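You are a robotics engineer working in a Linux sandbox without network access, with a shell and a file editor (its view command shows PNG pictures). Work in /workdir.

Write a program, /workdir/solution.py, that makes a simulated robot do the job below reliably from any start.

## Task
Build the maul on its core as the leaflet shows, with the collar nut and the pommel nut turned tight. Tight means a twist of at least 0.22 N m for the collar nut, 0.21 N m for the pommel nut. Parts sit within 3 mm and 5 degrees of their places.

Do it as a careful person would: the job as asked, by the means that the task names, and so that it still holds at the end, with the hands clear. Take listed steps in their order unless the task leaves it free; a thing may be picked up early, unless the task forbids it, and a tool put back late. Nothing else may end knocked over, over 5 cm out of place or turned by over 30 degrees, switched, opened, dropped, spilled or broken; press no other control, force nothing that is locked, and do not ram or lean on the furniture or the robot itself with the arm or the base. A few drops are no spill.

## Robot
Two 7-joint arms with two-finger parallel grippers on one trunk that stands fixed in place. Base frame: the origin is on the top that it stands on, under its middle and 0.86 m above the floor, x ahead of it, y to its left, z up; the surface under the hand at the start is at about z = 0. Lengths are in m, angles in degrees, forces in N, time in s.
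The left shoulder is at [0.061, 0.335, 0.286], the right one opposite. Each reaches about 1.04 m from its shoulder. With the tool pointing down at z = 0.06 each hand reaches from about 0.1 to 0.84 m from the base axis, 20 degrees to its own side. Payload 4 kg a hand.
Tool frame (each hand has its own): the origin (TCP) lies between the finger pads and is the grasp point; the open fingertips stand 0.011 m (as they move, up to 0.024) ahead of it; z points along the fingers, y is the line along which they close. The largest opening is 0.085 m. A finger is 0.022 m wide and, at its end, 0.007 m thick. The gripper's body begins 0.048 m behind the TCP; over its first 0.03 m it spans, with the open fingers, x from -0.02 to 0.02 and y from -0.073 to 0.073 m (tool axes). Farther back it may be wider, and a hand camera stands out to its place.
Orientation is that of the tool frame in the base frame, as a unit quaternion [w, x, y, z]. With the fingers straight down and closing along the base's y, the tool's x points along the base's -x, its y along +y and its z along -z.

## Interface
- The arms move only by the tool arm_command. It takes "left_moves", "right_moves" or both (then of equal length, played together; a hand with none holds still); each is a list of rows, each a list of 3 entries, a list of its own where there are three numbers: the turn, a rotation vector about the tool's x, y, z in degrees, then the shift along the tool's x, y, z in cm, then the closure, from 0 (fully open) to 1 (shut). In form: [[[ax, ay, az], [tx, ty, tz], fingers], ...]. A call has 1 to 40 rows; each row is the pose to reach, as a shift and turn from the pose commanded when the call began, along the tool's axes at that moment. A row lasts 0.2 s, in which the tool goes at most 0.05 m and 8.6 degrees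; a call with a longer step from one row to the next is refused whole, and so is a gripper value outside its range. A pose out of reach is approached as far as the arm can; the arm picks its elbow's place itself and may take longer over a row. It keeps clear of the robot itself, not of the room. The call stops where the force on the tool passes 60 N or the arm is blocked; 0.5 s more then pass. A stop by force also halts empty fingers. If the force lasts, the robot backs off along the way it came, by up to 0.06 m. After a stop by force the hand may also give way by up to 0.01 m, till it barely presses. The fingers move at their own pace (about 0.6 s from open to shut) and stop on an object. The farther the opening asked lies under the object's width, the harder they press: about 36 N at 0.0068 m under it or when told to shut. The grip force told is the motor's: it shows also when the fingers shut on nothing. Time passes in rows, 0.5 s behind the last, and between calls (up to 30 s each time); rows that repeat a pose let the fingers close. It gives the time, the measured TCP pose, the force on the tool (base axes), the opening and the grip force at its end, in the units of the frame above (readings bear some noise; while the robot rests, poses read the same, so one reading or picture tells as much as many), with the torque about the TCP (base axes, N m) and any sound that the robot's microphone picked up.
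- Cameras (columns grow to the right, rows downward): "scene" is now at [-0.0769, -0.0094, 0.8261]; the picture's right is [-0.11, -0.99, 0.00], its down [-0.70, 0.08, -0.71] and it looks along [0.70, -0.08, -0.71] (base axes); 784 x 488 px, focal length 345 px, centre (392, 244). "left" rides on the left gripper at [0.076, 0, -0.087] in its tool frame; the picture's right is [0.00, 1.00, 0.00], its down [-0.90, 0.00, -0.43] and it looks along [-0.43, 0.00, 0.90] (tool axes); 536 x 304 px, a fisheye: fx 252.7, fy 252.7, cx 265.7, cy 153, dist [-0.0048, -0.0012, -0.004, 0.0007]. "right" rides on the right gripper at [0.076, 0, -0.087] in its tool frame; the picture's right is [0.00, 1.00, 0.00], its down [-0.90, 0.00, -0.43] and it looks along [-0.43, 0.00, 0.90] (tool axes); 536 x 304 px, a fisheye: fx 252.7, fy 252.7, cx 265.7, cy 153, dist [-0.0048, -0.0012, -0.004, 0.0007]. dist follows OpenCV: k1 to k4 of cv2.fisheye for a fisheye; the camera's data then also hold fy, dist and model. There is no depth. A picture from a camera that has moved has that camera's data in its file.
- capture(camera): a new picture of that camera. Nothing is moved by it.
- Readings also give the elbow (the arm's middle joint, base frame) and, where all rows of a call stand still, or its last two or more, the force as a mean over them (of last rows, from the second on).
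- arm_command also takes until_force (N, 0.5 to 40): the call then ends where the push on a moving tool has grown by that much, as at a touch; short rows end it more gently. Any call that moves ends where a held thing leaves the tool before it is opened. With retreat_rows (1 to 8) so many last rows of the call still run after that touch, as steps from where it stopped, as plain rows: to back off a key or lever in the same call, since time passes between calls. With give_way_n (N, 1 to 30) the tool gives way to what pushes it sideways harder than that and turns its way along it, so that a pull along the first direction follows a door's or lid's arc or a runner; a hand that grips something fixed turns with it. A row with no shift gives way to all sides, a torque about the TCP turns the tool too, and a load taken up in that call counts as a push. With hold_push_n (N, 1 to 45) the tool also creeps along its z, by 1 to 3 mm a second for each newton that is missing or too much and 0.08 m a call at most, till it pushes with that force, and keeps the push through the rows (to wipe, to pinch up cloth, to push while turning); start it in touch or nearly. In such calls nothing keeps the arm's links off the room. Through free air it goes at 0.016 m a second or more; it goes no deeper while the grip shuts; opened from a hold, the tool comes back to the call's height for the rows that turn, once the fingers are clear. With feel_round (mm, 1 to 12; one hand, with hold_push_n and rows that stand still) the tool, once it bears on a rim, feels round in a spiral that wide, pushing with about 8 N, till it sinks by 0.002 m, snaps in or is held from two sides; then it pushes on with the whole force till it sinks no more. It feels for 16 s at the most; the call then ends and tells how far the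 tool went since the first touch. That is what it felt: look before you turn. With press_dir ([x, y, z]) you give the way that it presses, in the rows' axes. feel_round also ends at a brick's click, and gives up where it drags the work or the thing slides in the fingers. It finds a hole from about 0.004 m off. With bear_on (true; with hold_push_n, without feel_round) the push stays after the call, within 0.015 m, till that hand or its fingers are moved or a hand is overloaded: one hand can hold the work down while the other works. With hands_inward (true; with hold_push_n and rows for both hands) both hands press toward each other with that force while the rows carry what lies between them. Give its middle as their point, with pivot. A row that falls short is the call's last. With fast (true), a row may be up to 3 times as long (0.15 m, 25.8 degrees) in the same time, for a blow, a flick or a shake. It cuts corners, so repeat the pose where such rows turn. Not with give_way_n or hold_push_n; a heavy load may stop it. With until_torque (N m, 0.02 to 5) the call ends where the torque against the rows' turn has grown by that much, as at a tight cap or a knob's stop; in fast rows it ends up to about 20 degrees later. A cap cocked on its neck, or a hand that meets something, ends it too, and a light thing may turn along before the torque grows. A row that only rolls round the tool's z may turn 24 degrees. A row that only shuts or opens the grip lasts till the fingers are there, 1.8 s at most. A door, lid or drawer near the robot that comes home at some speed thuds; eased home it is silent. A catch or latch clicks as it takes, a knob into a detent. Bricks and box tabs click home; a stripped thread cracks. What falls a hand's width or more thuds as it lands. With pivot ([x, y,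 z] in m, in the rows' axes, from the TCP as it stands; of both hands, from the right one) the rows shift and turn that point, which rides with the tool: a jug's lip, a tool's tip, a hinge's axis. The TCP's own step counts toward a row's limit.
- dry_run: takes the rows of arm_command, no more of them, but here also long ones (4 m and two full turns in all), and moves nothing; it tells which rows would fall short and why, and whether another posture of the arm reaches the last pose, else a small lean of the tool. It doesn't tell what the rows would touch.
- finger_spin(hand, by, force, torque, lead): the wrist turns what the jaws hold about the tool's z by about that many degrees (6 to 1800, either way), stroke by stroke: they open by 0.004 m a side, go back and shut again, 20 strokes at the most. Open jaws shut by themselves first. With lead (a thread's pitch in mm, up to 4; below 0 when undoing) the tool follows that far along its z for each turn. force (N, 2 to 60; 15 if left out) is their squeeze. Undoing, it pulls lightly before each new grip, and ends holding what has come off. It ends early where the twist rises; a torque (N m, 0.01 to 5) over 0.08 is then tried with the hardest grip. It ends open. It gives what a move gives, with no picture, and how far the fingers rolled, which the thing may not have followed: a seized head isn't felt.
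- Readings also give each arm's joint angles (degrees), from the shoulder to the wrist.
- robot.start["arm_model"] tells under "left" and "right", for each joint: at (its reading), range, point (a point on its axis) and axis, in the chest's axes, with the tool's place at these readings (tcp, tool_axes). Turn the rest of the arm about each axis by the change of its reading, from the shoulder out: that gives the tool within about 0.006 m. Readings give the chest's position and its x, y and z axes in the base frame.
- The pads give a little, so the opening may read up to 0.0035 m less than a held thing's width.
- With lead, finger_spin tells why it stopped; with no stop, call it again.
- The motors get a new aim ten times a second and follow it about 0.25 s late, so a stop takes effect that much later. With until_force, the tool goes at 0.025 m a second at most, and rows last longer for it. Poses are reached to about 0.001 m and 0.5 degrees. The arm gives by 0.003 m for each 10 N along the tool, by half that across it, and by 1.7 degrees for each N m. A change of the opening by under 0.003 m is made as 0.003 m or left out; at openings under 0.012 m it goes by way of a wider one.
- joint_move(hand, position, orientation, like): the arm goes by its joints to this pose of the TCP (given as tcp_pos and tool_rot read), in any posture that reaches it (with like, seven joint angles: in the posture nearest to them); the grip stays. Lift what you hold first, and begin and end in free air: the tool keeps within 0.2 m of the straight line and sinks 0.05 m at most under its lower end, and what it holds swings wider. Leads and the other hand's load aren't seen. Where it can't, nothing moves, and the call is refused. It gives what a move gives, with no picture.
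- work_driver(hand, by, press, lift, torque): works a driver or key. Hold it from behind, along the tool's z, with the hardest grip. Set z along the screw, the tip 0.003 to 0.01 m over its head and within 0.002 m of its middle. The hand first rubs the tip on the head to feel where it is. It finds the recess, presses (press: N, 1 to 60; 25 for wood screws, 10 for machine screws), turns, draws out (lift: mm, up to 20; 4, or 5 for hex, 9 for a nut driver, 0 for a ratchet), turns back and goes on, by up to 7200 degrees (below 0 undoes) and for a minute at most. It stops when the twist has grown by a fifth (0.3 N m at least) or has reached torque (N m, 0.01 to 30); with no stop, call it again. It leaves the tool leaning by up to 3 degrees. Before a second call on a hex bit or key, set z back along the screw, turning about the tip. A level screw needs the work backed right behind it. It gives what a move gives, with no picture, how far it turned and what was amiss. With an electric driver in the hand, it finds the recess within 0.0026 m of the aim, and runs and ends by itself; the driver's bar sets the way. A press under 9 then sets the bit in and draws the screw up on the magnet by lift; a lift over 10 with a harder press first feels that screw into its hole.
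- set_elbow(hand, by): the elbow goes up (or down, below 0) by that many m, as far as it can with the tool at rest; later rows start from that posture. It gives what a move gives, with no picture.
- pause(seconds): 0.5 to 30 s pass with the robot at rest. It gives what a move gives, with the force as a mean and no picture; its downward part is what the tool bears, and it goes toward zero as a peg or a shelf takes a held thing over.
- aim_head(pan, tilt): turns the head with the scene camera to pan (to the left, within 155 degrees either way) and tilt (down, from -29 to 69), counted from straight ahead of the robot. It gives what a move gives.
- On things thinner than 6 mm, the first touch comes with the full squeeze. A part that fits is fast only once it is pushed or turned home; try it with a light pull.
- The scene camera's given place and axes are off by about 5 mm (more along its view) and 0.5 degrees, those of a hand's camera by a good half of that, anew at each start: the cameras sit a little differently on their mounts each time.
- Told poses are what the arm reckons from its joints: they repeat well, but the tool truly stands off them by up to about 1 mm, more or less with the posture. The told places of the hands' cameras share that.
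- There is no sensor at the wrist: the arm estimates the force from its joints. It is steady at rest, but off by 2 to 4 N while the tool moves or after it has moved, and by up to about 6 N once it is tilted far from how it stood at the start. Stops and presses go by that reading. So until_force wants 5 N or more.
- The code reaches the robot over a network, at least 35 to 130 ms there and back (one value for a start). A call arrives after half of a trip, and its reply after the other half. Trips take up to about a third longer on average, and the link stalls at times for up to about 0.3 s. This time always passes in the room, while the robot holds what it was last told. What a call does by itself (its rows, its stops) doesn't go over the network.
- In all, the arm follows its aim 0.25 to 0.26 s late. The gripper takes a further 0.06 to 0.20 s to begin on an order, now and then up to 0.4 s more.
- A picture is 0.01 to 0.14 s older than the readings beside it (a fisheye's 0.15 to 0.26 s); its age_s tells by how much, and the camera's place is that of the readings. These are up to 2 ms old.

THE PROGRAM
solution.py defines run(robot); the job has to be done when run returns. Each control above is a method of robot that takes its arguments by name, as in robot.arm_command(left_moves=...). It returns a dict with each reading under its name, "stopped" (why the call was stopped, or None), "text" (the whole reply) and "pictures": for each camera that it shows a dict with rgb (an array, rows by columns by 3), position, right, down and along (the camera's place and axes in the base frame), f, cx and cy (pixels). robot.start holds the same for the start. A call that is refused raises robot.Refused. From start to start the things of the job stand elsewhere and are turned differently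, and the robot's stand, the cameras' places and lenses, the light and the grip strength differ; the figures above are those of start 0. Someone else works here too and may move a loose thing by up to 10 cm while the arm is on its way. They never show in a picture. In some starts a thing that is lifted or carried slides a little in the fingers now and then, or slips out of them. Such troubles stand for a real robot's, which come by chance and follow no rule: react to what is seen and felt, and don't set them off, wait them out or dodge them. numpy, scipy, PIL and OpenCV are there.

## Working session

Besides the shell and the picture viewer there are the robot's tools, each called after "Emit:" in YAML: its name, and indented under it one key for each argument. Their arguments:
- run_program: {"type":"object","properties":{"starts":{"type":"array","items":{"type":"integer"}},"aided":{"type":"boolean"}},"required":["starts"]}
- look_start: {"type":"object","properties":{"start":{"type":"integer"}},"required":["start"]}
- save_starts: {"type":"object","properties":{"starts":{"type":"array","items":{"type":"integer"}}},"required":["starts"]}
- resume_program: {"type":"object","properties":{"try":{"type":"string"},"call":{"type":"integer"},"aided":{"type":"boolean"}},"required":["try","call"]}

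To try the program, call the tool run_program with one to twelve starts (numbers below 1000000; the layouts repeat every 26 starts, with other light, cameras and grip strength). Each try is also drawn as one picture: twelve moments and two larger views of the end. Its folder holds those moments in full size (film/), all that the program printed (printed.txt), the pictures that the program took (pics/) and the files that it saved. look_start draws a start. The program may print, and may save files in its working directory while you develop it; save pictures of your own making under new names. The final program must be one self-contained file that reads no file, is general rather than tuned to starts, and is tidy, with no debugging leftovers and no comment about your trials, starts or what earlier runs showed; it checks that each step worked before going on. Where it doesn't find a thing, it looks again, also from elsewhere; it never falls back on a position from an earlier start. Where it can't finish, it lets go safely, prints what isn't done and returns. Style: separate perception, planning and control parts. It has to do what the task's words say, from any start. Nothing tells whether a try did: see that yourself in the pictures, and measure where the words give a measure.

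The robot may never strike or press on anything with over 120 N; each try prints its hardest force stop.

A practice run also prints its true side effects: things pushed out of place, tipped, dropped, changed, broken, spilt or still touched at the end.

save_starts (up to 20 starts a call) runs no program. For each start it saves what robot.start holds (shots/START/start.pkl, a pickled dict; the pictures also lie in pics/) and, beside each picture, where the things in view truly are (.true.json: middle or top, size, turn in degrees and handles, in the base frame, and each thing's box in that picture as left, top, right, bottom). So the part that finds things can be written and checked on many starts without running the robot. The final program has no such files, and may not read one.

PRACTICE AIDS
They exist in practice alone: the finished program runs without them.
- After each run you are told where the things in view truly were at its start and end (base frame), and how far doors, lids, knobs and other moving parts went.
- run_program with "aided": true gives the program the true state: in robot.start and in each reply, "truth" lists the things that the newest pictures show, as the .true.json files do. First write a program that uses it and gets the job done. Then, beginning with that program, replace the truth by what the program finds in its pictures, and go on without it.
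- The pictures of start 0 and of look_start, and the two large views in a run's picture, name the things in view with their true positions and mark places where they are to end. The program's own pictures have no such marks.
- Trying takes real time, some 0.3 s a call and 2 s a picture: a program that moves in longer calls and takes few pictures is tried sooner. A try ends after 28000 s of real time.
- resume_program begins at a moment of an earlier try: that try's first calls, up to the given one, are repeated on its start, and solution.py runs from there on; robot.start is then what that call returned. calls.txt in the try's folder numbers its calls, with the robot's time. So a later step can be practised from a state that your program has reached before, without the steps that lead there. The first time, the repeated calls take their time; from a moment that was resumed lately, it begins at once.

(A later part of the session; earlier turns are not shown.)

```bash
cd /workdir; cp -r src src_v3; wc -l src/*.py; ls runs | tail -14; cat sl
```

```text
  262 src/a_head.py
  390 src/b_perception.py
  240 src/c_planning.py
  162 src/d_control.py
  505 src/e_job.py
 1559 total
019_start24
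019_start25
020_start26
020_start27
020_start29
020_start30
020_start38
020_start40
020_start41
020_start42
020_start44
020_start46
020_start47
020_start50cat: sl: No such file or directory
```

```bash
cd /workdir; cat src/e_job.py
```

```text
# ======================================================================================
# The job
# ======================================================================================

TRIES = 10
TIGHT = 0.38  # N m; well above the twists asked for, as the gauge is coarse
FORK = 0.021  # the opening with which the fingers straddle the rod
PROBES = np.vstack([np.zeros(3), circle(0.0019)[::10], circle(0.0036)[::5]])


class OutOfReach(Setback):
    """A hand can't find or can't take a part."""


class CoreMoved(Setback):
    """The core isn't where it was."""


class Job:
    def __init__(self, robot):
        link = Link(robot)
        self.left, self.right = Hand(link, LEFT), Hand(link, RIGHT)
        self.core = Core()
        self.leaflet = None
        self.sightings = {LEFT: [], RIGHT: []}  # as each hand's camera saw them
        self.grasps = []  # those tried on the present part

    def other(self, hand):
        return self.right if hand is self.left else self.left

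    @property
    def fallen(self):
        """The kind that has been handled and so may lie any way up, or None."""
        return self.core.missing[0] if self.grasps else None

    def build(self):
        self.get_ready()
        for kind in HEAD + [COLLAR_NUT]:
            self.mount(self.right, kind)
        self.screw_home(self.left, COLLAR_NUT)
        for kind in GRIP:
            self.mount(self.left, kind)
        for kind in (POMMEL_WASHER, POMMEL_NUT):
            self.mount(self.right, kind)
        self.screw_home(self.right, POMMEL_NUT)

    # ---- Getting about

    def obstacles(self, hand, near=None):
        """All that a hand has to keep clear of, but for what lies at the place near."""
        other = self.other(hand)
        things = [sighting.body for sighting in self.sightings[LEFT] + self.sightings[RIGHT]]
        if self.core.place is not None:
            things += self.core.bodies(self.core.place)
        things = [body for body in things if near is None or level_distance(body.place, near) > 0.015]
        return things + [other.shape().to_base(other.pose)] + ([self.leaflet] if self.leaflet else [])

    def travel(self, hand, goal):
        hand.follow(plan_route(hand.side, hand.pose, goal, hand.shape(), self.obstacles(hand)))
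        hand.raise_elbow()

    def park(self, hand):
        self.travel(hand, rest_pose(hand.side, hand.posture))

    def work_from(self, hand, posture):
        if not hand.is_in(posture):
            self.park(hand)
            hand.take_posture(posture)

    def watch(self, hand, low=False):
        """Brings a hand to where its camera sees the core from the side: all of it, or the head from close by."""
        self.work_from(hand, "beside")
        z, away, pitch = (0.115, 0.06, 82) if low else (0.195, 0.085, 90)
        goal = side_pose(hand.side, self.core.at(z), away, pitch)
        if np.linalg.norm(hand.pose.place - goal.place) > 0.008:
            self.travel(hand, goal)

    def fork_pose(self, hand, z):
        return side_pose(hand.side, self.core.at(z), 0.015)

    @staticmethod
    def back_off(hand, way=0.065):
        hand.move(hand.pose.shifted(-way * hand.pose.axes[:, 2]))

    # ---- Looking

    def view_of(self, hand, picture, pose):
        view, other = View(picture, pose.axes @ hand.mount_error), self.other(hand)
        view.hide_balls(hand_shape(hand.width, fingers_only=True).to_base(pose))
        if other.posture == "beside":
            view.hide_balls(other.shape().to_base(other.pose))
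        return view

    def look(self, hand, pose=None):
        if pose:
            self.travel(hand, pose)
        return self.view_of(hand, hand.picture(), hand.pose)

    def get_ready(self):
        """Calibrates the cameras on the open fingers and finds leaflet, core and parts."""
        hands = (self.right, self.left)
        for hand in hands:
            hand.move(hand.pose.shifted(UP * max(0.36 - hand.pose.place[2], 0)))
            hand.take_posture("above")
        for round_number in range(3):
            views = {}
            for hand in hands:
                shots = []
                for pose in plan_survey(hand.side, round_number):
                    hand.move(pose)
                    shots.append((hand.picture(), hand.pose))
                hand.move(rest_pose(hand.side, "above"))
                hand.mount_error = mount_error([View(picture).seen_from(pose) for picture, pose in shots])
                views[hand] = [self.view_of(hand, *shot) for shot in shots]
            self.leaflet = find_leaflet(views[self.left] + views[self.right])
            self.core.place = find_core(views[self.left] + views[self.right], self.core)
            if self.leaflet and self.core.place is not None:
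                for hand in hands:
                    self.note_parts(hand, views[hand])
                return
        raise Setback("the core or the leaflet wasn't found")

    def note_parts(self, hand, views):
        def is_free(spot):
            return not self.leaflet.covers(spot) and level_distance(spot, self.core.place) > 0.035

        self.sightings[hand.side] = find_loose(views, self.core.missing, is_free, self.fallen)

    def survey(self, hand, round_number):
        """Looks for the core and the loose parts anew."""
        self.park(self.other(hand))
        self.work_from(hand, "above")
        views = [self.look(hand, pose) for pose in plan_survey(hand.side, round_number)]
        place = find_core(views, self.core)
        if place is not None:
            self.core.place = place
        if not hand.held:
            self.note_parts(hand, views)

    def forget(self, place):
        for sightings in self.sightings.values():
            sightings[:] = [sighting for sighting in sightings if level_distance(sighting.body.place, place) > 0.015]

    def inspect(self, hand, kind):
        """A part of this kind, confirmed and measured from close by, with the views of it."""
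        sightings, examined = self.sightings[hand.side], {}
        for _ in range(4):
            sighting = likeliest(kind, sightings, self.core.missing)
            if sighting is None:
                break
            if sighting in examined:
                return sighting.bodies[kind], examined[sighting]
            spot = sighting.bodies[kind].place
            poses = plan_close_views(hand.side, spot, self.obstacles(hand))
            poses.sort(key=lambda pose: level_distance(pose.place, hand.pose.place))
            views = [self.look(hand, pose) for pose in poses]
            self.forget(spot)
            close = Sighting(spot, self.core.missing, views, self.fallen)
            if close.merit < SURE:
                break
            sightings.append(close)
            examined[close] = views
            if close.merits.get(kind) == close.merit:
                return close.body, views
        raise OutOfReach("none is where one was expected")

    def locate_tip(self, hand, heading):
        """Measures the rod's tip from just behind it, with the hand turned as it will be; gives the views."""
        views = []
        for across in (0.02, -0.02):
            aside = about_up(heading) @ [-hand.held.kind.radius - 0.016, across * hand.side, 0]
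            views.append(self.look(hand, upright_pose(hand.held, self.core.at(ROD_TIP + 0.015) + aside, heading)))
        found = fit_upright(self.core.bodies(self.core.place)[-1:], views, (0.003, 0.003, 0.0007))
        if found.share < SURE:
            raise CoreMoved("the rod isn't where it was")
        self.core.place = self.core.at(0) + at_height(found.place, 0)
        return views

    @staticmethod
    def locate_held(hand, views, side_view=None):
        part = find_held(hand.held.to_base(hand.pose), views, side_view)
        if part is None:
            raise Setback("it can't be made out in the fingers")
        hand.held = part.to_local(hand.pose)

    def side_view(self, watcher, low=False):
        """The watching hand's view, shifted so that it shows the rod where that is known to be."""
        self.watch(watcher, low)
        view = self.look(watcher)
        upper = self.core.bodies(self.core.place)[-2 if self.core.top > 0.19 else -1:]
        found = fit_upright(upper, [view], (0.003, 0, 0 if low else 0.0007))
        return view.moved(view.pose.shifted(-found.place))

    def gap_under(self, watcher, kind, expected=0.0):
        """How far the newest part stands above the stack, or None if it isn't on the rod."""
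        for low in (self.core.top < ROD_STEP, False):
            gap = find_on_rod(kind, self.core, self.side_view(watcher, low), expected)
            if gap is not None:
                return gap
        return None

    # ---- Picking up and setting down

    def choose_grasp(self, hand, part):
        obstacles = self.obstacles(hand, part.place)
        grasp = (part.tilt < TOPPLED and plan_grasp(hand.side, part, self.core, obstacles, self.grasps)
                 or plan_rescue(hand.side, part, obstacles, self.grasps))
        if not grasp:
            raise OutOfReach(f"the {hand.name} hand can't get at it")
        return grasp

    def pick(self, hand, kind):
        hand.open()
        part, views = self.inspect(hand, kind)
        grasp = self.choose_grasp(hand, part)
        clear = kind.height if part.tilt < TOPPLED else kind.radius + 0.012
        self.travel(hand, grasp.pose.shifted(grasp.way_out * (clear + 0.025)))
        view = self.look(hand)
        if view.shows(part.place, 0.005) and fit_body(part, [view], 0.0015, 3).share < SURE:
            raise Setback("it has been moved")
        found = fit_body(part, views + [view], 0.001, 5)
        part = Body(kind, found.place, found.axis if angle_between(found.axis, UP) > 5 else UP)
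        grasp = self.choose_grasp(hand, part)
        hand.opening = grasp.opening
        self.travel(hand, grasp.pose.shifted(grasp.way_out * (clear + 0.006)))
        self.take(hand, part, grasp)
        self.locate_held(hand, [self.look(hand)])

    def take(self, hand, part, grasp):
        """Feels down to the grasp, shuts the fingers and lifts them."""
        kind = part.kind
        hand.open(grasp.opening)
        self.grasps.append(grasp.pose)
        beyond = 0.002 if kind.wall < 0.008 else 0.0
        if hand.feel(grasp.pose.shifted(-grasp.way_out * beyond)):
            hand.move(hand.pose.shifted(UP * (fingertip(kind.width) - fingertip(grasp.opening) + 0.0005)))
        gripped = hand.shut_on(kind)
        if gripped:
            hand.held = part.to_local(hand.pose)
            hand.held = Body(kind, hand.held.place * [1, 0, 1], unit(hand.held.axis * [1, 0, 1]))
            self.forget(part.place)
        else:
            hand.open(grasp.opening)
        hand.move(pulled_in(hand.side, hand.pose.shifted(UP * 0.06)), step=0.015)
        if not gripped:
            raise Setback("the fingers missed it")

    def set_down(self, hand):
        """Puts the held part on the bench, as upright as its hold allows."""
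        pose = plan_set_down(hand.side, hand.pose, hand.held, self.core, self.obstacles(hand)) or self.grasps[-1]
        above, opening = pulled_in(hand.side, pose.shifted(UP * 0.05)), hand.held.kind.width + 0.014
        try:
            self.travel(hand, above)
            hand.feel(pose.shifted(-UP * (BOARD_TOP + 0.005)), step=0.002)
        except Slip as slip:
            print(f"On the way back, {slip}.")
        hand.open(opening)
        self.travel(hand, above)

    # ---- Putting parts on the rod

    def mount(self, hand, kind):
        """Fetches a part and puts it on the rod, where a nut is left resting on its thread."""
        self.grasps, misses = [], 0
        self.work_from(hand, "above")
        self.watch(self.other(hand))
        for attempt in range(TRIES):
            try:
                if attempt:
                    self.survey(hand, attempt - 1)
                if not hand.held:
                    self.pick(hand, kind)
                self.thread_on(hand, self.other(hand))
            except Setback as setback:
                print(f"{kind.name}: {setback}")
                if hand.held and not isinstance(setback, CoreMoved):
                    self.set_down(hand)
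                if not hand.held:
                    hand.open()
                if isinstance(setback, OutOfReach):
                    misses += 1
                    hand = hand if misses % 2 else self.other(hand)
                continue
            if self.bring_down(self.other(hand), kind):
                return
            print(f"{kind.name}: it isn't on the rod")
        raise Setback(f"the {kind.name} couldn't be put on")

    def line_up(self, hand, helper):
        """Measures rod and held part, and gives the pose in which that part stands on the rod's tip."""
        heading = mounting_heading(hand.side, hand.held, self.core, stretch=0.008)
        if heading is None:
            raise Setback("it has to be taken anew")
        views = self.locate_tip(hand, heading)
        self.locate_held(hand, views, self.side_view(helper))
        return upright_pose(hand.held, self.core.at(ROD_TIP), heading)

    def thread_on(self, hand, helper):
        """Feels the held part onto the rod and lets go; the helper's fingers catch the parts of the head."""
        kind, core = hand.held.kind, self.core
        for probes in (PROBES[:7], PROBES):
            tip = self.line_up(hand, helper)
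            hand.move(tip.shifted(UP * 0.012))
            if self.enter(hand, tip, probes):
                break
            hand.move(tip.shifted(UP * 0.015))
        else:
            raise Setback("it doesn't go onto the rod")
        if core.top < ROD_STEP and hand.held:
            helper.opening = FORK
            helper.move(self.fork_pose(helper, 0.19), step=0.02)
        hand.open(kind.width + 0.012)
        hand.move(tip.shifted(UP * (kind.height + 0.005 if kind is POMMEL_NUT else 0.015)))
        self.back_off(hand)
        if helper.opening == FORK:
            self.ease_over_step(helper, kind)

    def enter(self, hand, tip, probes):
        """Tells whether the held part went over the rod's tip at one of the probes, or slipped out there."""
        kind, core = hand.held.kind, self.core
        try:
            if kind is POMMEL_NUT:
                return self.cap(hand, tip, probes)
            depth = 0.03 if core.top < ROD_STEP else min(0.05, ROD_TIP - core.top - 0.003)
            return any(hand.sound(tip.shifted(probe), depth) > 0.009 for probe in probes)
        except Slip:
            print(f"{kind.name}: it slipped out over the rod")
            return True

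    def cap(self, hand, tip, probes):
        """Turns the pommel nut on where it sinks deeper than its rim does, and tells whether it did."""
        rim = hand.sound(tip.shifted(0.0045 * tip.axes[:, 1]), 0.009)
        if not any(hand.sound(tip.shifted(probe), 0.009) > rim + 0.0014 for probe in probes):
            return False
        centre = hand.held.to_base(hand.pose).place
        sweep, _ = plan_sweep(hand.side, hand.pose, centre, hand.shape(), self.obstacles(hand, centre))
        hand.follow(arc(hand.pose.shifted(-UP * 0.002), centre, 0, sweep), until_torque=0.3)
        return True

    def ease_over_step(self, helper, kind):
        """Lowers a part on the helper's fingers; a shrinking circle centres it so that it passes the step."""
        above, below, lowest = (self.fork_pose(helper, max(ROD_STEP - down, self.core.top + PAD_HALF + spare))
                                for down, spare in ((0.007, 0.003), (0.016, 0.002), (0.021, 0.001)))
        helper.move(above, step=0.015)
        helper.follow(helix(above, (0.0035, 0), (0, 0)) + above.steps_to(below, 0.003))
        helper.opening = kind.width + 0.016
        helper.follow([lowest] * 4, loaded=True)
        self.leave_rod(helper)

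    def leave_rod(self, helper):
        self.back_off(helper, 0.045)
        helper.open()

    def bring_down(self, helper, kind):
        """Sees to it that a part on the rod lies on the stack, or a nut on its thread; tells whether one is there."""
        core = self.core
        for _ in range(4):
            gap = self.gap_under(helper, kind, THREADS[kind].length if kind in THREADS else 0.0)
            if gap is None:
                return False
            if kind in THREADS and gap < THREADS[kind].length + 0.007:
                return True
            if gap < 0.006:
                core.stack.append(kind)
                return True
            print(f"{kind.name}: it hangs on the rod")
            self.rub_down(helper, core.top + gap + kind.height, core.top + kind.height)
        raise Setback(f"the {kind.name} doesn't slide down")

    def rub_down(self, helper, top, seated_top):
        """Rubs a hanging part from above till it comes free, and pushes it on past the thread."""
        touch = self.fork_pose(helper, top + PAD_HALF)
        above = touch.shifted(UP * 0.008)
        helper.opening = FORK
        helper.move(above.shifted(-0.05 * above.axes[:, 2]))
        helper.settle(above)
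        lowest = self.fork_pose(helper, max(seated_top, ROD_STEP - 0.012) + PAD_HALF)
        if helper.feel(lowest):
            helper.wriggle_down(helper.pose, 0.002)
            helper.feel(lowest)
        helper.move(helper.pose.shifted(UP * 0.005))
        self.leave_rod(helper)

    # ---- Screwing

    def screw_home(self, hand, kind):
        """Turns a nut down and tight while the other hand holds the head, and checks that it is on its seat."""
        holder = self.other(hand)
        self.work_from(hand, "beside" if kind is COLLAR_NUT else "above")
        gap, tight = THREADS[kind].length, False
        for attempt in range(4):
            try:
                self.hold_head(holder)
                pose = self.reach_nut(hand, kind, gap)
                if attempt:
                    self.reseat(hand, kind, pose, cocked=tight)
                tight = self.run_down(hand, holder, kind, pose, 360 * gap / THREADS[kind].pitch)
                hand.follow(arc(pose, self.core.place, hand.angle_from(pose), 0))
            except Setback as setback:
                print(f"{kind.name}: {setback}")
                tight = False
            for one, held in ((hand, kind), (holder, RAWHIDE)):
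                one.open(held.width + 0.02)
                self.back_off(one)
                one.open()
            gap = self.gap_under(holder, kind)
            if gap is None:
                raise Setback(f"the {kind.name} isn't on the rod")
            if tight and gap < 0.004:
                self.core.stack.append(kind)
                return
            print(f"{kind.name}: it isn't home yet")
        raise Setback(f"the {kind.name} doesn't get tight on its seat")

    def hold_head(self, hand):
        self.watch(hand)
        hand.open()
        hold = side_pose(hand.side, self.core.at(0.065), 0.004, pitch=70)
        hand.move(hold.shifted(-0.06 * hold.axes[:, 2]))
        hand.settle(hold)
        if not hand.shut_on(RAWHIDE):
            raise Setback("the head can't be held")

    def reach_nut(self, hand, kind, gap):
        """Measures the nut and puts the open fingers round it; gives that pose."""
        core = self.core
        if kind is COLLAR_NUT:
            local, height, axes = [0, 0, 0.015], core.top + 0.017, tool_axes(-75 * hand.side, 60)
        else:
            local, height, axes = [-0.003, 0, 0.019], core.top + 0.011, tool_axes(heading_to(hand.side, core.place), 30)
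        hand.open(kind.width + 0.009)
        pose = Pose.placing(local, core.at(height), axes)
        views = [self.look(hand, pose.shifted(axes @ [0, across, -0.04])) for across in (-0.025, 0.025)]
        found = fit_body(Body.standing(kind, core.place, core.top + gap), views, (0.001, 0.001, 0.002))
        if found.share > SURE:
            core.place = at_height(found.place, 0)
        pose = Pose.placing(local, core.at(height), axes)
        hand.move(pose.shifted(-0.035 * axes[:, 2]))
        hand.settle(pose)
        return pose

    def reseat(self, hand, kind, pose, cocked):
        """Turns a cocked nut back, and wriggles the nut down onto its thread."""
        sweep = plan_sweep(hand.side, pose, self.core.place, hand.shape(), self.obstacles(hand, self.core.place))
        for _ in range(4 * cocked):
            self.regrip(hand, kind, pose, sweep[0])
            hand.follow(arc(pose, self.core.place, *sweep), loaded=True)
        self.regrip(hand, kind, pose, 0)
        hand.wriggle_down(pose, 0.0015)
        hand.open(kind.width + 0.009)

    def regrip(self, hand, kind, pose, angle):
        """Swings the open fingers round the nut to this angle from the pose and shuts them."""
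        hand.follow(arc(pose, self.core.place, hand.angle_from(pose), angle), loaded=True)
        hand.raise_elbow()
        if np.linalg.norm(hand.pose.place - hand.aim.place) > 0.0008:
            hand.move(hand.aim)
        if not hand.shut_on(kind):
            raise Setback("the fingers missed it")

    def run_down(self, hand, holder, kind, pose, to_go):
        """Turns the nut stroke by stroke to its seat, about to_go degrees away; tells whether it got tight.

        Near the seat, or where the nut resists, it goes by small steps, and the holder's give tells the twist.
        """
        centre, pressed = self.core.place, pose.shifted(-UP * 0.0015)
        last, first = plan_sweep(hand.side, pose, centre, hand.shape(), self.obstacles(hand, centre))
        if first - last < 20:
            raise Setback("there is no room to turn it")
        tight = False
        while to_go > -900 and not tight:
            unloaded, twists = holder.pose, [0.0]
            self.regrip(hand, kind, pose, first)
            to_go -= first - last
            if to_go > 250:
                hand.follow(arc(pressed, centre, first, last), loaded=True, until_torque=0.35)
            for angle in np.arange(hand.angle_from(pose) - 3, last, -3):
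                hand.move(orbit(pressed, centre, angle), loaded=True)
                twists.append(holder.twist_since(unloaded))
                tight = min(twists[-2:]) > TIGHT or twists[-1] > 1.4 * TIGHT
                if tight:
                    break
            hand.open(kind.width + 0.009)
        return tight

    def withdraw(self):
        """Lets go of everything and takes the hands clear."""
        for hand in (self.right, self.left):
            if hand.held:
                self.set_down(hand)
            if hand.posture:
                self.park(hand)


def run(robot):
    job = Job(robot)
    try:
        job.build()
        print("The maul is built and both nuts are tight.")
    except Setback as setback:
        print(f"Stopped: {setback}. Not done: {', '.join(kind.name for kind in job.core.missing)}.")
    try:
        job.withdraw()
    except Setback as setback:
        print(f"The hands couldn't be taken clear: {setback}.")
```

```bash
cd /workdir; cat src/d_control.py; cat dev/sl; cat dev/hook.py
```

```text
# ======================================================================================
# Control
# ======================================================================================

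GIVE = 1.7  # degrees for each N m
TOUCH = 6.5  # N


class Setback(Exception):
    """A step didn't work."""


class Slip(Setback):
    """A held part has left the fingers."""


class Link:
    """The robot, with its newest readings."""

    def __init__(self, robot):
        self.robot, self.readings = robot, dict(robot.start)

    def call(self, control, **arguments):
        try:
            reply = getattr(self.robot, control)(**arguments)
        except self.robot.Refused as refusal:
            raise Setback(f"{control} was refused: {refusal}") from refusal
        self.readings.update(reply)
        return reply


class Hand:
    """An arm with its gripper and camera."""

    def __init__(self, link, side):
        self.link, self.side = link, side
        self.name = "left" if side == LEFT else "right"
        self.aim, self.opening = self.pose, WIDE  # as last commanded
        self.posture = None
        self.held = None  # the part between the fingers, in the tool frame
        self.mount_error = np.zeros(3)

    def reading(self, what):
        return np.array(self.link.readings[f"{self.name}_{what}"], float)

    @property
    def pose(self):
        return Pose(self.reading("tcp_pos"), Rotation.from_quat(np.roll(self.reading("tool_rot"), -1)).as_matrix())

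    @property
    def width(self):
        return float(self.reading("grip_width"))

    def shape(self, fingers_only=False):
        """The hand and what it holds, in the tool frame."""
        centres, radii = hand_shape(self.width, fingers_only)
        if self.held:
            radius = max(self.held.kind.height / 2, 0.005)
            rim = self.held.place + circle(self.held.kind.radius - radius)[::5] @ leaning(-self.held.axis).T
            centres, radii = np.vstack([centres, rim]), np.r_[radii, [radius] * len(rim)]
        return Balls(centres, radii)

    def follow(self, steps, loaded=False, **stops):
        """Goes through the poses and tells whether one of the stops ended the move.

        Rows count from the measured pose, which takes out the arm's error. A hand that is loaded
        is bent away from its aim, so its rows count from that aim.
        """
        closure = float(np.clip(1 - self.opening / WIDE, 0, 1))
        origin = self.aim if loaded else self.pose
        for first in range(0, len(steps), 40):
            chunk = steps[first:first + 40]
            rows = [[origin.turn_to(step).tolist(), (100 * origin.to_local(step.place)).tolist(), closure]
                    for step in chunk]
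            stopped = self.link.call("arm_command", **{f"{self.name}_moves": rows}, **stops)["stopped"]
            origin = self.aim = self.pose if stopped else chunk[-1]
            if self.held and self.width < 0.75 * self.held.kind.width:
                self.held = None
                raise Slip("it slipped out of the fingers")
            if stopped and not stops:
                raise Setback(f"the {self.name} hand was stopped: {stopped}")
            if stopped:
                return True
        return False

    def move(self, pose, step=0.04, loaded=False):
        self.follow((self.aim if loaded else self.pose).steps_to(pose, step), loaded)

    def settle(self, pose):
        """Goes to a pose and takes out what error remains."""
        self.move(pose)
        if np.linalg.norm(self.pose.place - pose.place) > 0.0006:
            self.move(pose)

    def feel(self, pose, step=0.0015):
        """Creeps toward a pose and tells whether it touched something on the way."""
        return self.follow(self.pose.steps_to(pose, step), until_force=TOUCH)

    def sound(self, pose, depth):
        """Feels straight down through a pose, by depth at most, and tells how far under it the hand got."""
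        self.settle(pose.shifted(UP * 0.004))
        downs = np.r_[np.arange(-0.003, 0.012, 0.001), np.arange(0.012, depth, 0.004), depth]
        self.follow([pose.shifted(-UP * down) for down in downs[downs <= depth]], until_force=TOUCH)
        return pose.place[2] - self.pose.place[2]

    def wriggle_down(self, pose, radius):
        """Sinks through a pose in shrinking circles, up to a touch."""
        self.follow(helix(pose, (radius, 0), (0.001, -0.004)), until_force=TOUCH)

    def open(self, opening=WIDE):
        self.held, self.opening = None, opening
        self.follow([self.aim], loaded=True)

    def shut_on(self, kind):
        """Shuts the fingers and tells whether they stopped at that kind's width."""
        self.opening = 0.0
        self.follow([self.aim], loaded=True)
        return -0.005 < self.width - kind.width < 0.002

    def angle_from(self, pose):
        """How far the hand is turned about the upright from a pose, anticlockwise."""
        return (pose.axes @ pose.turn_to(self.pose))[2]

    def twist_since(self, unloaded):
        """The clockwise twist that the hand bears, by how far it has given way."""
        return -self.angle_from(unloaded) / GIVE

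    def swing_to(self, posture, shift):
        """Goes by the joints to near a posture's rest pose, and tells whether it got there."""
        goal = rest_pose(self.side, posture).shifted(shift)
        try:
            self.link.call("joint_move", hand=self.name, position=goal.place.tolist(), like=POSTURES[posture],
                           orientation=np.roll(Rotation.from_matrix(goal.axes).as_quat(), 1).tolist())
        except Setback:
            return False
        self.aim = self.pose
        return np.linalg.norm(self.pose.place - goal.place) < 0.02

    def take_posture(self, posture):
        """Changes between working from above and from beside, in free air over the hand's own side."""
        for shift in ([0, 0, 0], [0, 0, 0], [0, 0, 0.06], [0, 0.06 * self.side, 0.06], [-0.05, 0, 0.12]):
            if self.swing_to(posture, shift):
                self.posture = posture
                return
            self.swing_to(self.posture or "beside", shift)
        raise Setback(f"the {self.name} arm can't change its posture")

    def is_in(self, posture):
        """Whether the arm has taken this posture and its wrist hasn't flipped since."""
        return self.posture == posture and self.reading("joint angles")[5] * POSTURES[posture][5] > 0

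    def raise_elbow(self):
        """Brings back an elbow that has strayed to a side or toward the bench."""
        aside = self.posture == "above" and abs(self.reading("joint angles")[2]) > 20
        if aside and at_ease(self.side, self.pose) or self.reading("elbow")[2] < 0.36:
            self.link.call("set_elbow", hand=self.name, by=0.1)

    def picture(self):
        self.link.call("pause", seconds=0.5)
        return self.link.call("capture", camera=self.name)["pictures"][self.name]


#!/usr/bin/env bash
# sl run step pattern
awk "/STEP $2 /,/STEP $(($2+1)) /" /workdir/runs/$1/log.txt | grep -E "${3:-.}" | sed -E 's/ (yellow|red|blue|green|pink) grip ring| rawhide ring| (pommel|head|collar) (washer|nut)//; s/ +/ /g; s/\[ /[/g; s/ \]/]/g' | cut -c1-${4:-170}


# ---------------- DEV HOOKS
import pickle, time, base64, traceback, sys, zlib
np.set_printoptions(suppress=True, linewidth=220, precision=2)
_L = open('log.txt', 'w')
class _S: verbose = 0; sh = []; n = 0; truth = []; job = None; pic = 0; t = 0; all = {}
def log(*a): print(f'[{_S.n} {_S.t:.0f}]', *a, file=_L, flush=True)
_print = print
def _true(place, name=None):
    c = [t for t in _S.truth if name is None or t['name'] == name]
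    return min(c, key=lambda t: np.linalg.norm(t['centre'] - place), default=None)
def _cmp(b):
    t = _true(b.place, b.kind.name); tl = math.degrees(math.acos(min(1, b.axis[2])))
    return f"{b.kind.name} {b.place*1e3} tilt {tl:.1f}" + (f" ERR {(b.place - t['centre'])*1e3} ttilt {t['tilt']}" if t else '')
_call = Link.call
def call(self, control, **k):
    if control == 'set_elbow': _q = np.round(self.readings[k['hand'] + '_joint angles']); _p = self.readings[k['hand'] + '_tcp_pos']
    r = _call(self, control, **k); _S.n += 1; _S.t = self.readings['time']
    if r.get('truth'): _S.truth = r['truth']
    ex = [l for l in r['text'].split('\n') if not l.startswith(('time', 'left_', 'right_', 'chest', 'head p', 'left joints', 'right joints'))]
    if control == 'set_elbow': log('   elbow', k['hand'], _q, np.round(self.readings[k['hand'] + '_joint angles']), 'tcp moved', (np.array(self.readings[k['hand'] + '_tcp_pos']) - _p) * 1e3)
    if ex and control not in ('capture', 'pause'): log('   *', control, [x for x in k if 'moves' in x or 'until' in x], ' | '.join(ex).replace("the force on the tool changed by as much as was asked; the commanded pose now lies on the row's line, as far along as the tool got", 'TOUCH')[:200])
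    c = _true(np.zeros(3), 'maul core') if r.get('truth') else None
    if c and (_S.verbose or 2 <= c['tilt'] < 60):
        near = [f"{t['name']} {np.array(t['centre'])*1e3} {t['tilt']}" for t in _S.truth if t is not c and level_distance(t['centre'], c['centre']) < 0.03][-2:]
        log('   CORE', control, np.array(c['centre']) * 1e3, 'tilt', c['tilt'], near if _S.verbose else '')
    return r
Link.call = call
def wrap(owner, name, after=None, before=None):
    f = getattr(owner, name) if owner else globals()[name]
    def g(*a, **k):
        if before: before(*a, **k)
        r = f(*a, **k)
        if after: after(r, *a, **k)
        return r
    setattr(owner, name, g) if owner else globals().__setitem__(name, g)
def _view(v, job, hand, picture, pose):
    _S.pic += 1; v.id = _S.pic
    who = [f.name for f in traceback.extract_stack() if f.name not in ('g', 'look', '_view', '<listcomp>')][-2:]
    o = job.other(hand)
    d = dict(pic=picture, tool=tuple(pose), mount=hand.mount_error, width=hand.width, truth=_S.truth, who=who, side=hand.side, clear=np.packbits(v.clear > 0), n=_S.n,
             other=(tuple(o.pose), o.width, o.posture), core=job.core.place, stack=len(job.core.stack), held=[h.held and (h.held.kind.name, h.held.place, h.held.axis) for h in (hand, o)])
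    pickle.dump(d, open(f'v{_S.pic:03d}.pkl', 'wb'))
wrap(Job, 'view_of', _view)
def _fit(r, body, views, *a, **k):
    who = sys._getframe(2).f_code.co_name
    if who in ('fit_at', 'turned') or who == '<genexpr>': _S.sh.append(r.share)
    if who in ('pick', 'reach_nut'): log(' ', who, [getattr(v, 'id', 0) for v in views], f'{r.share:.2f}', _cmp(Body(body.kind, r.place, r.axis)), 'moved', (r.place - body.place) * 1e3)
wrap(None, 'fit_body', _fit)
def _fu(r, bodies, views, *a):
    who = sys._getframe(2).f_code.co_name; t = _true(np.zeros(3), 'maul core')
    if who in ('locate_tip', 'side_view'): log(' ', who, [getattr(v, 'id', 0) for v in views], f'{r.share:.2f}', r.place * 1e3, 'ERR', t and (bodies[-1].place + r.place - t['centre'])[:2] * 1e3, t and t['tilt'])
wrap(None, 'fit_upright', _fu)
def _pg(r, side, part, *a):
    if r:
        h = part.to_local(r.pose); log('  grasp pitch', round(math.degrees(math.atan2(h.axis[0], -h.axis[2]))), 'head', round(math.degrees(math.atan2(r.pose.axes[1, 0], r.pose.axes[0, 0]))), 'foot', h.foot * 1e3)
wrap(None, 'plan_grasp', _pg); wrap(None, 'plan_rescue', lambda r, *a: (log('  PRINT rescue', bool(r)), _pg(r, *a)))
wrap(None, 'plan_set_down', lambda r, s, st, held, *a: log('  set_down', r and _cmp(held.to_base(r))))
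wrap(Job, 'inspect', lambda r, *a: log('  inspect', [v.id for v in r[1]], _cmp(r[0])))
wrap(Hand, 'feel', lambda r, h, pose, **k: log('  feel', h.name, r, 'off', (h.pose.place - pose.place) * 1e3, 'F', h.reading('force'), h.held and _cmp(h.held.to_base(h.pose))))
wrap(Hand, 'shut_on', lambda r, h, kind: log('  shut', h.name, r, h.width, h.reading('grip_force'), 'q', h.reading('joint angles').round()))
def _hr(r, kind, core, w, e):
    t = _true(core.at(core.top + 0.03), kind.name); log('  gap', r and round(r * 1e3, 1), 'true', t and f"{(t['foot_top_z'][0] - core.top) * 1e3:.0f} tilt {t['tilt']} {(t['centre'] - core.place)[:2] * 1e3}", 'view', w.id, 'shares', np.array([_S.sh[-1], max(_S.sh[:-1], default=0)])); _S.sh=[]
wrap(None, 'find_on_rod', _hr)
def _fh(r, e, v, s=None): log('  locate_held', [x.id for x in (s, *v) if x], np.array(_S.sh[:3]), r and _cmp(r), 'moved', r and (r.place - e.place) * 1e3, r and round(angle_between(r.axis, e.axis))); _S.sh = []
wrap(None, 'find_held', _fh)
def _rel(name):
    j = _S.job; n = _true(j.core.at(.2), name); c = _true(j.core.at(.2), 'maul core')
    return n and c and f"rel {(n['yaw'] - c['yaw']) % 360} core {c['yaw']} {c['tilt']} z {n['foot_top_z'][0]} {n['tilt']}"
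def _tw(r, h, u):
    j = _S.job; o = j.other(h)
    if _S.tw != _S.n: log(f"  twist {r:.2f} T {-h.reading('ft_torque')[2]:.2f} turner T {o.reading('ft_torque')[2]:.2f} give {o.angle_from(o.aim):.2f} w {o.width}", _rel(j.core.missing[0].name))
    _S.tw = _S.n
_S.tw = 0
wrap(Hand, 'twist_since', _tw)
wrap(Job, 'run_down', lambda r, j, h, o, k, *a: log('  run_down', r, _rel(k.name)))
wrap(Job, 'withdraw', None, lambda j: j.core.place is not None and log('  FINAL collar', _rel('collar nut'), 'pommel', _rel('pommel nut')))
wrap(Hand, 'sound', lambda r, h, pose, *a: log('  sound', h.name, round(r * 1e3, 1), 'off', (h.pose.place - pose.place) * 1e3, 'F', h.reading('force'), h.held and _cmp(h.held.to_base(h.pose))))
wrap(Hand, 'is_in', lambda r, h, p: r or h.posture != p or log('  PRINT flipped', h.name, p, h.reading('joint angles')))
wrap(Hand, 'swing_to', lambda r, h, *a: r or log('  PRINT swing refused', h.name, a, h.reading('joint angles')))
_KINDS = {k.name: k for k in LEAFLET_ORDER + [CORE_BASE]}
def _pb(b): return (b.kind.name, b.place, b.axis)
def _ub(t): return Body(_KINDS[t[0]], t[1], t[2])
def _state(job):
    return dict(n=_S.n, core=job.core.place, stack=len(job.core.stack), leaflet=(tuple(job.leaflet.foot), job.leaflet.half_width),
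        hands=[(h.opening, h.posture, h.mount_error) for h in (job.left, job.right)],
        sight={s: [([_pb(b) for b in x.bodies.values()], {k.name: m for k, m in x.merits.items()}) for x in v] for s, v in job.sightings.items()})
def _restore(job, d):
    job.core.place = d['core']; job.core.stack = [CORE_BASE] + LEAFLET_ORDER[:d['stack'] - 1]; job.leaflet = Leaflet(Pose(*d['leaflet'][0]), d['leaflet'][1]); _S.n = d['n']
    for h, x in zip((job.left, job.right), d['hands']): h.opening, h.posture, h.mount_error = x
    for s, v in d['sight'].items():
        for bodies, merits in v:
            x = Sighting(None, [], []); x.bodies = {_KINDS[b[0]]: _ub(b) for b in bodies}; x.merits = {_KINDS[k]: m for k, m in merits.items()}; x.merit = max(merits.values()); job.sightings[s].append(x)
_S.step = 0
def stepper(name):
    f = getattr(Job, name)
    def g(job, *a):
        _S.job = job; _S.step += 1
        if RESUME and _S.step < RESUME['step']: return
        if RESUME and _S.step == RESUME['step']: _restore(job, RESUME)
        if _S.step > STOP: raise Setback('dev stop')
        if _S.step > 1: pickle.dump(dict(_state(job), step=_S.step), open(f'state{_S.step:02d}.pkl', 'wb'))
        log('STEP', _S.step, name, a and a[1].name, time.strftime('%H:%M:%S'))
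        return f(job, *a)
    setattr(Job, name, g)
for _n in ('get_ready', 'mount', 'screw_home'): stepper(_n)
def print(*a, **k):
    _print(*a, **k)
    if not k: log('PRINT', *a)
_run = run
def run(robot):
    try: _run(robot)
    except Exception: log('CRASH', traceback.format_exc()); _print('CRASH')
    log('END', time.strftime('%H:%M:%S'))
```

```bash
cd /workdir/dev; ./sl 020_start50 19 "twist|run_d|gap|shut|PRINT|CORE" 130 | cut -c1-130 | head -120
```

```text
[951 1303] shut left True 0.0557 27.2 q [2. 71. -21. 78. 100. -49. -35.]
[964 1318] shut right True 0.0289 27.4 q [4. 41. -7. 62. -26. 74. 91.]
[969 1330] shut right True 0.0289 27.8 q [0. 42. -15. 62. -21. 74. 87.]
[974 1341] shut right True 0.0279 27.8 q [-0. 43. -17. 62. -19. 73. 86.]
[979 1353] shut right True 0.0289 28.3 q [-2. 43. -19. 61. -18. 73. 85.]
[984 1365] shut right True 0.0289 27.8 q [2. 42. -10. 62. -24. 74. 89.]
[988 1378] shut right True 0.0279 28.1 q [-1. 43. -17. 62. -19. 73. 86.]
[992 1389] shut right True 0.0289 28.1 q [-2. 43. -19. 61. -18. 73. 85.]
[997 1402] shut right True 0.0289 27.9 q [2. 42. -10. 62. -24. 74. 89.]
[1001 1412] shut right True 0.0279 28.0 q [-1. 42. -17. 62. -19. 73. 86.]
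[1006 1425] shut right True 0.0289 28.3 q [-2. 43. -19. 61. -17. 73. 85.]
[1011 1437] shut right True 0.0289 28.0 q [1. 42. -13. 62. -22. 74. 88.]
[1015 1448] shut right True 0.0289 27.6 q [-0. 42. -16. 62. -20. 73. 87.]
[1019 1460] shut right True 0.0289 27.8 q [-1. 42. -18. 62. -19. 73. 86.]
[1023 1472] shut right True 0.0279 27.9 q [-2. 43. -19. 62. -17. 73. 85.]
[1024 1473] twist -0.07 T 0.55 turner T -0.03 give -0.18 w 0.0279 None
[1025 1475] twist -0.00 T 0.59 turner T 0.03 give 0.14 w 0.0279 None
[1026 1475] twist -0.00 T 0.55 turner T 0.03 give -0.04 w 0.0279 None
[1027 1476] twist -0.00 T 0.62 turner T -0.05 give -0.16 w 0.0279 None
[1028 1477] twist 0.01 T 0.62 turner T 0.08 give 0.02 w 0.0279 None
[1029 1478] twist 0.04 T 0.66 turner T -0.07 give -0.16 w 0.0279 None
[1030 1479] twist 0.01 T 0.62 turner T 0.11 give -0.39 w 0.0279 None
[1031 1479] twist 0.04 T 0.61 turner T 0.00 give -0.10 w 0.0279 None
[1032 1480] twist 0.04 T 0.61 turner T -0.04 give -0.04 w 0.0279 None
[1033 1481] twist 0.04 T 0.64 turner T 0.11 give -0.30 w 0.0279 None
[1034 1482] twist 0.01 T 0.63 turner T 0.04 give 0.01 w 0.0279 None
[1035 1482] twist -0.01 T 0.61 turner T 0.00 give -0.08 w 0.0279 None
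[1036 1483] twist 0.04 T 0.69 turner T 0.12 give -0.14 w 0.0279 None
[1037 1484] twist 0.01 T 0.65 turner T -0.12 give 0.04 w 0.0279 None
[1038 1485] twist -0.01 T 0.72 turner T 0.01 give 0.04 w 0.0279 None
[1039 1486] twist -0.01 T 0.71 turner T -0.03 give -0.04 w 0.0279 None
[1040 1486] twist 0.01 T 0.70 turner T 0.01 give -0.21 w 0.0279 None
[1041 1487] twist -0.01 T 0.63 turner T 0.00 give -0.17 w 0.0279 None
[1042 1488] twist 0.02 T 0.64 turner T 0.14 give -0.33 w 0.0279 None
[1043 1489] twist 0.01 T 0.62 turner T 0.01 give -0.25 w 0.0279 None
[1044 1490] twist 0.01 T 0.65 turner T -0.03 give 0.04 w 0.0279 None
[1045 1490] twist 0.01 T 0.69 turner T -0.01 give -0.05 w 0.0279 None
[1046 1491] twist 0.02 T 0.66 turner T 0.03 give -0.21 w 0.0279 None
[1047 1492] twist 0.02 T 0.69 turner T -0.03 give 0.03 w 0.0279 None
[1048 1493] twist 0.01 T 0.71 turner T 0.05 give -0.22 w 0.0279 None
[1049 1494] twist 0.04 T 0.70 turner T 0.12 give 0.03 w 0.0279 None
[1050 1494] twist 0.01 T 0.68 turner T 0.04 give 0.04 w 0.0279 None
[1051 1495] twist -0.01 T 0.71 turner T 0.06 give -0.18 w 0.0279 None
[1052 1496] twist 0.01 T 0.69 turner T -0.01 give 0.09 w 0.0279 None
[1053 1497] twist 0.02 T 0.70 turner T -0.11 give -0.13 w 0.0279 None
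[1054 1497] twist 0.06 T 0.73 turner T 0.00 give 0.11 w 0.0279 None
[1055 1498] twist -0.06 T 0.75 turner T 0.13 give -0.20 w 0.0279 None
[1056 1499] twist 0.01 T 0.66 turner T -0.10 give -0.28 w 0.0279 None
[1057 1500] twist 0.02 T 0.66 turner T -0.12 give -0.38 w 0.0279 None
[1058 1500] twist 0.02 T 0.63 turner T -0.08 give -0.11 w 0.0279 None
[1059 1501] twist 0.08 T 0.65 turner T -0.03 give -0.31 w 0.0279 None
[1060 1502] twist 0.01 T 0.61 turner T -0.02 give 0.03 w 0.0279 None
[1061 1503] twist 0.01 T 0.51 turner T -0.06 give -0.21 w 0.0279 None
[1062 1504] twist 0.01 T 0.57 turner T -0.03 give 0.00 w 0.0279 None
[1063 1504] twist -0.01 T 0.55 turner T -0.07 give -0.29 w 0.0279 None
[1064 1505] twist 0.06 T 0.52 turner T -0.27 give -0.21 w 0.0279 None
[1065 1506] twist 0.02 T 0.55 turner T -0.18 give -0.07 w 0.0279 None
[1066 1507] twist 0.01 T 0.56 turner T -0.26 give -0.30 w 0.0279 None
[1067 1507] twist -0.02 T 0.58 turner T -0.28 give -0.25 w 0.0279 None
[1068 1508] twist 0.05 T 0.54 turner T -0.22 give 0.16 w 0.0279 None
[1069 1509] twist 0.01 T 0.58 turner T -0.22 give -0.02 w 0.0279 None
[1074 1518] shut right True 0.0289 28.3 q [4. 42. -6. 62. -27. 75. 91.]
[1075 1519] twist 0.04 T 0.56 turner T -0.13 give -0.21 w 0.0289 None
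[1076 1519] twist 0.04 T 0.59 turner T -0.10 give -0.23 w 0.0289 None
[1077 1520] twist 0.04 T 0.56 turner T -0.14 give -0.18 w 0.0289 None
[1078 1521] twist 0.08 T 0.58 turner T -0.01 give -0.09 w 0.0289 None
[1079 1522] twist 0.04 T 0.59 turner T 0.13 give -0.28 w 0.0289 None
[1080 1523] twist 0.04 T 0.61 turner T 0.04 give -0.41 w 0.0289 None
[1081 1523] twist 0.04 T 0.55 turner T -0.02 give -0.27 w 0.0289 None
[1082 1524] twist 0.04 T 0.57 turner T 0.03 give -0.18 w 0.0289 None
[1083 1525] twist 0.05 T 0.51 turner T -0.02 give -0.12 w 0.0289 None
[1084 1526] twist -0.03 T 0.56 turner T -0.03 give -0.33 w 0.0289 None
[1085 1526] twist 0.05 T 0.54 turner T 0.08 give -0.03 w 0.0289 None
[1086 1527] twist 0.05 T 0.58 turner T 0.00 give -0.35 w 0.0289 None
[1087 1528] twist 0.05 T 0.60 turner T -0.03 give -0.27 w 0.0289 None
[1088 1529] twist 0.05 T 0.57 turner T -0.05 give -0.45 w 0.0289 None
[1089 1530] twist 0.05 T 0.60 turner T 0.09 give 0.10 w 0.0289 None
[1090 1530] twist 0.05 T 0.64 turner T 0.13 give -0.10 w 0.0289 None
[1091 1531] twist 0.05 T 0.62 turner T 0.10 give -0.11 w 0.0289 None
[1092 1532] twist 0.05 T 0.64 turner T 0.07 give -0.22 w 0.0289 None
[1093 1533] twist 0.05 T 0.59 turner T 0.19 give -0.26 w 0.0289 None
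[1094 1534] twist 0.05 T 0.64 turner T 0.02 give -0.33 w 0.0289 None
[1095 1534] twist 0.05 T 0.65 turner T 0.00 give -0.21 w 0.0289 None
[1096 1535] twist 0.05 T 0.67 turner T 0.09 give -0.21 w 0.0289 None
[1097 1536] twist 0.09 T 0.66 turner T 0.05 give -0.31 w 0.0289 None
[1098 1537] twist 0.04 T 0.60 turner T 0.01 give -0.41 w 0.0289 None
[1099 1538] twist 0.01 T 0.54 turner T 0.08 give -0.29 w 0.0289 None
[1100 1538] twist 0.11 T 0.55 turner T -0.01 give -0.15 w 0.0289 None
[1101 1539] twist 0.08 T 0.57 turner T -0.16 give -0.28 w 0.0289 None
[1102 1540] twist 0.05 T 0.61 turner T -0.14 give -0.16 w 0.0289 None
[1103 1541] twist 0.05 T 0.59 turner T -0.16 give -0.37 w 0.0289 None
[1104 1542] twist 0.08 T 0.67 turner T -0.10 give -0.43 w 0.0289 None
[1105 1542] twist 0.05 T 0.65 turner T -0.22 give 0.07 w 0.0289 None
[1106 1543] twist 0.03 T 0.64 turner T 0.03 give -0.12 w 0.0289 None
[1107 1544] twist 0.05 T 0.67 turner T -0.01 give -0.35 w 0.0289 None
[1108 1545] twist 0.12 T 0.61 turner T -0.01 give -0.45 w 0.0289 None
[1109 1546] twist 0.08 T 0.62 turner T 0.06 give -0.04 w 0.0289 None
[1110 1546] twist 0.05 T 0.62 turner T -0.10 give -0.15 w 0.0289 None
[1111 1547] twist 0.12 T 0.62 turner T -0.07 give -0.29 w 0.0289 None
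[1112 1548] twist 0.09 T 0.65 turner T 0.24 give -0.28 w 0.0289 None
[1113 1549] twist 0.12 T 0.58 turner T 0.10 give -0.21 w 0.0289 None
[1114 1549] twist 0.13 T 0.59 turner T -0.18 give -0.01 w 0.0289 None
[1115 1550] twist 0.14 T 0.68 turner T 0.02 give -0.21 w 0.0289 None
[1116 1551] twist 0.16 T 0.70 turner T -0.05 give 0.08 w 0.0289 None
[1117 1552] twist 0.15 T 0.71 turner T -0.01 give 0.34 w 0.0289 None
[1118 1552] twist 0.15 T 0.70 turner T -0.09 give -0.28 w 0.0289 None
[1119 1553] twist 0.16 T 0.67 turner T -0.27 give -0.08 w 0.0289 None
[1120 1554] twist 0.15 T 0.68 turner T -0.21 give 0.12 w 0.0289 None
[1124 1562] shut right True 0.0279 28.3 q [-2. 43. -19. 62. -17. 73. 85.]
[1125 1562] twist 0.17 T 0.74 turner T 0.02 give -0.05 w 0.0279 None
[1126 1563] twist 0.17 T 0.61 turner T 0.01 give 0.02 w 0.0279 None
[1127 1564] twist 0.17 T 0.74 turner T 0.02 give -0.03 w 0.0279 None
[1128 1565] twist 0.17 T 0.66 turner T 0.00 give 0.10 w 0.0279 None
[1129 1565] twist 0.24 T 0.79 turner T 0.17 give 0.31 w 0.0279 None
[1130 1566] twist 0.24 T 0.78 turner T 0.11 give 0.27 w 0.0279 None
[1131 1567] twist 0.24 T 0.68 turner T 0.19 give 0.27 w 0.0283 None
[1132 1568] twist 0.21 T 0.81 turner T 0.27 give 0.15 w 0.0283 None
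[1133 1568] twist 0.21 T 0.81 turner T 0.28 give 0.06 w 0.0289 None
[1134 1569] twist 0.18 T 0.73 turner T 0.18 give -0.04 w 0.0289 None
[1135 1570] twist 0.21 T 0.72 turner T 0.06 give -0.24 w 0.0289 None
```

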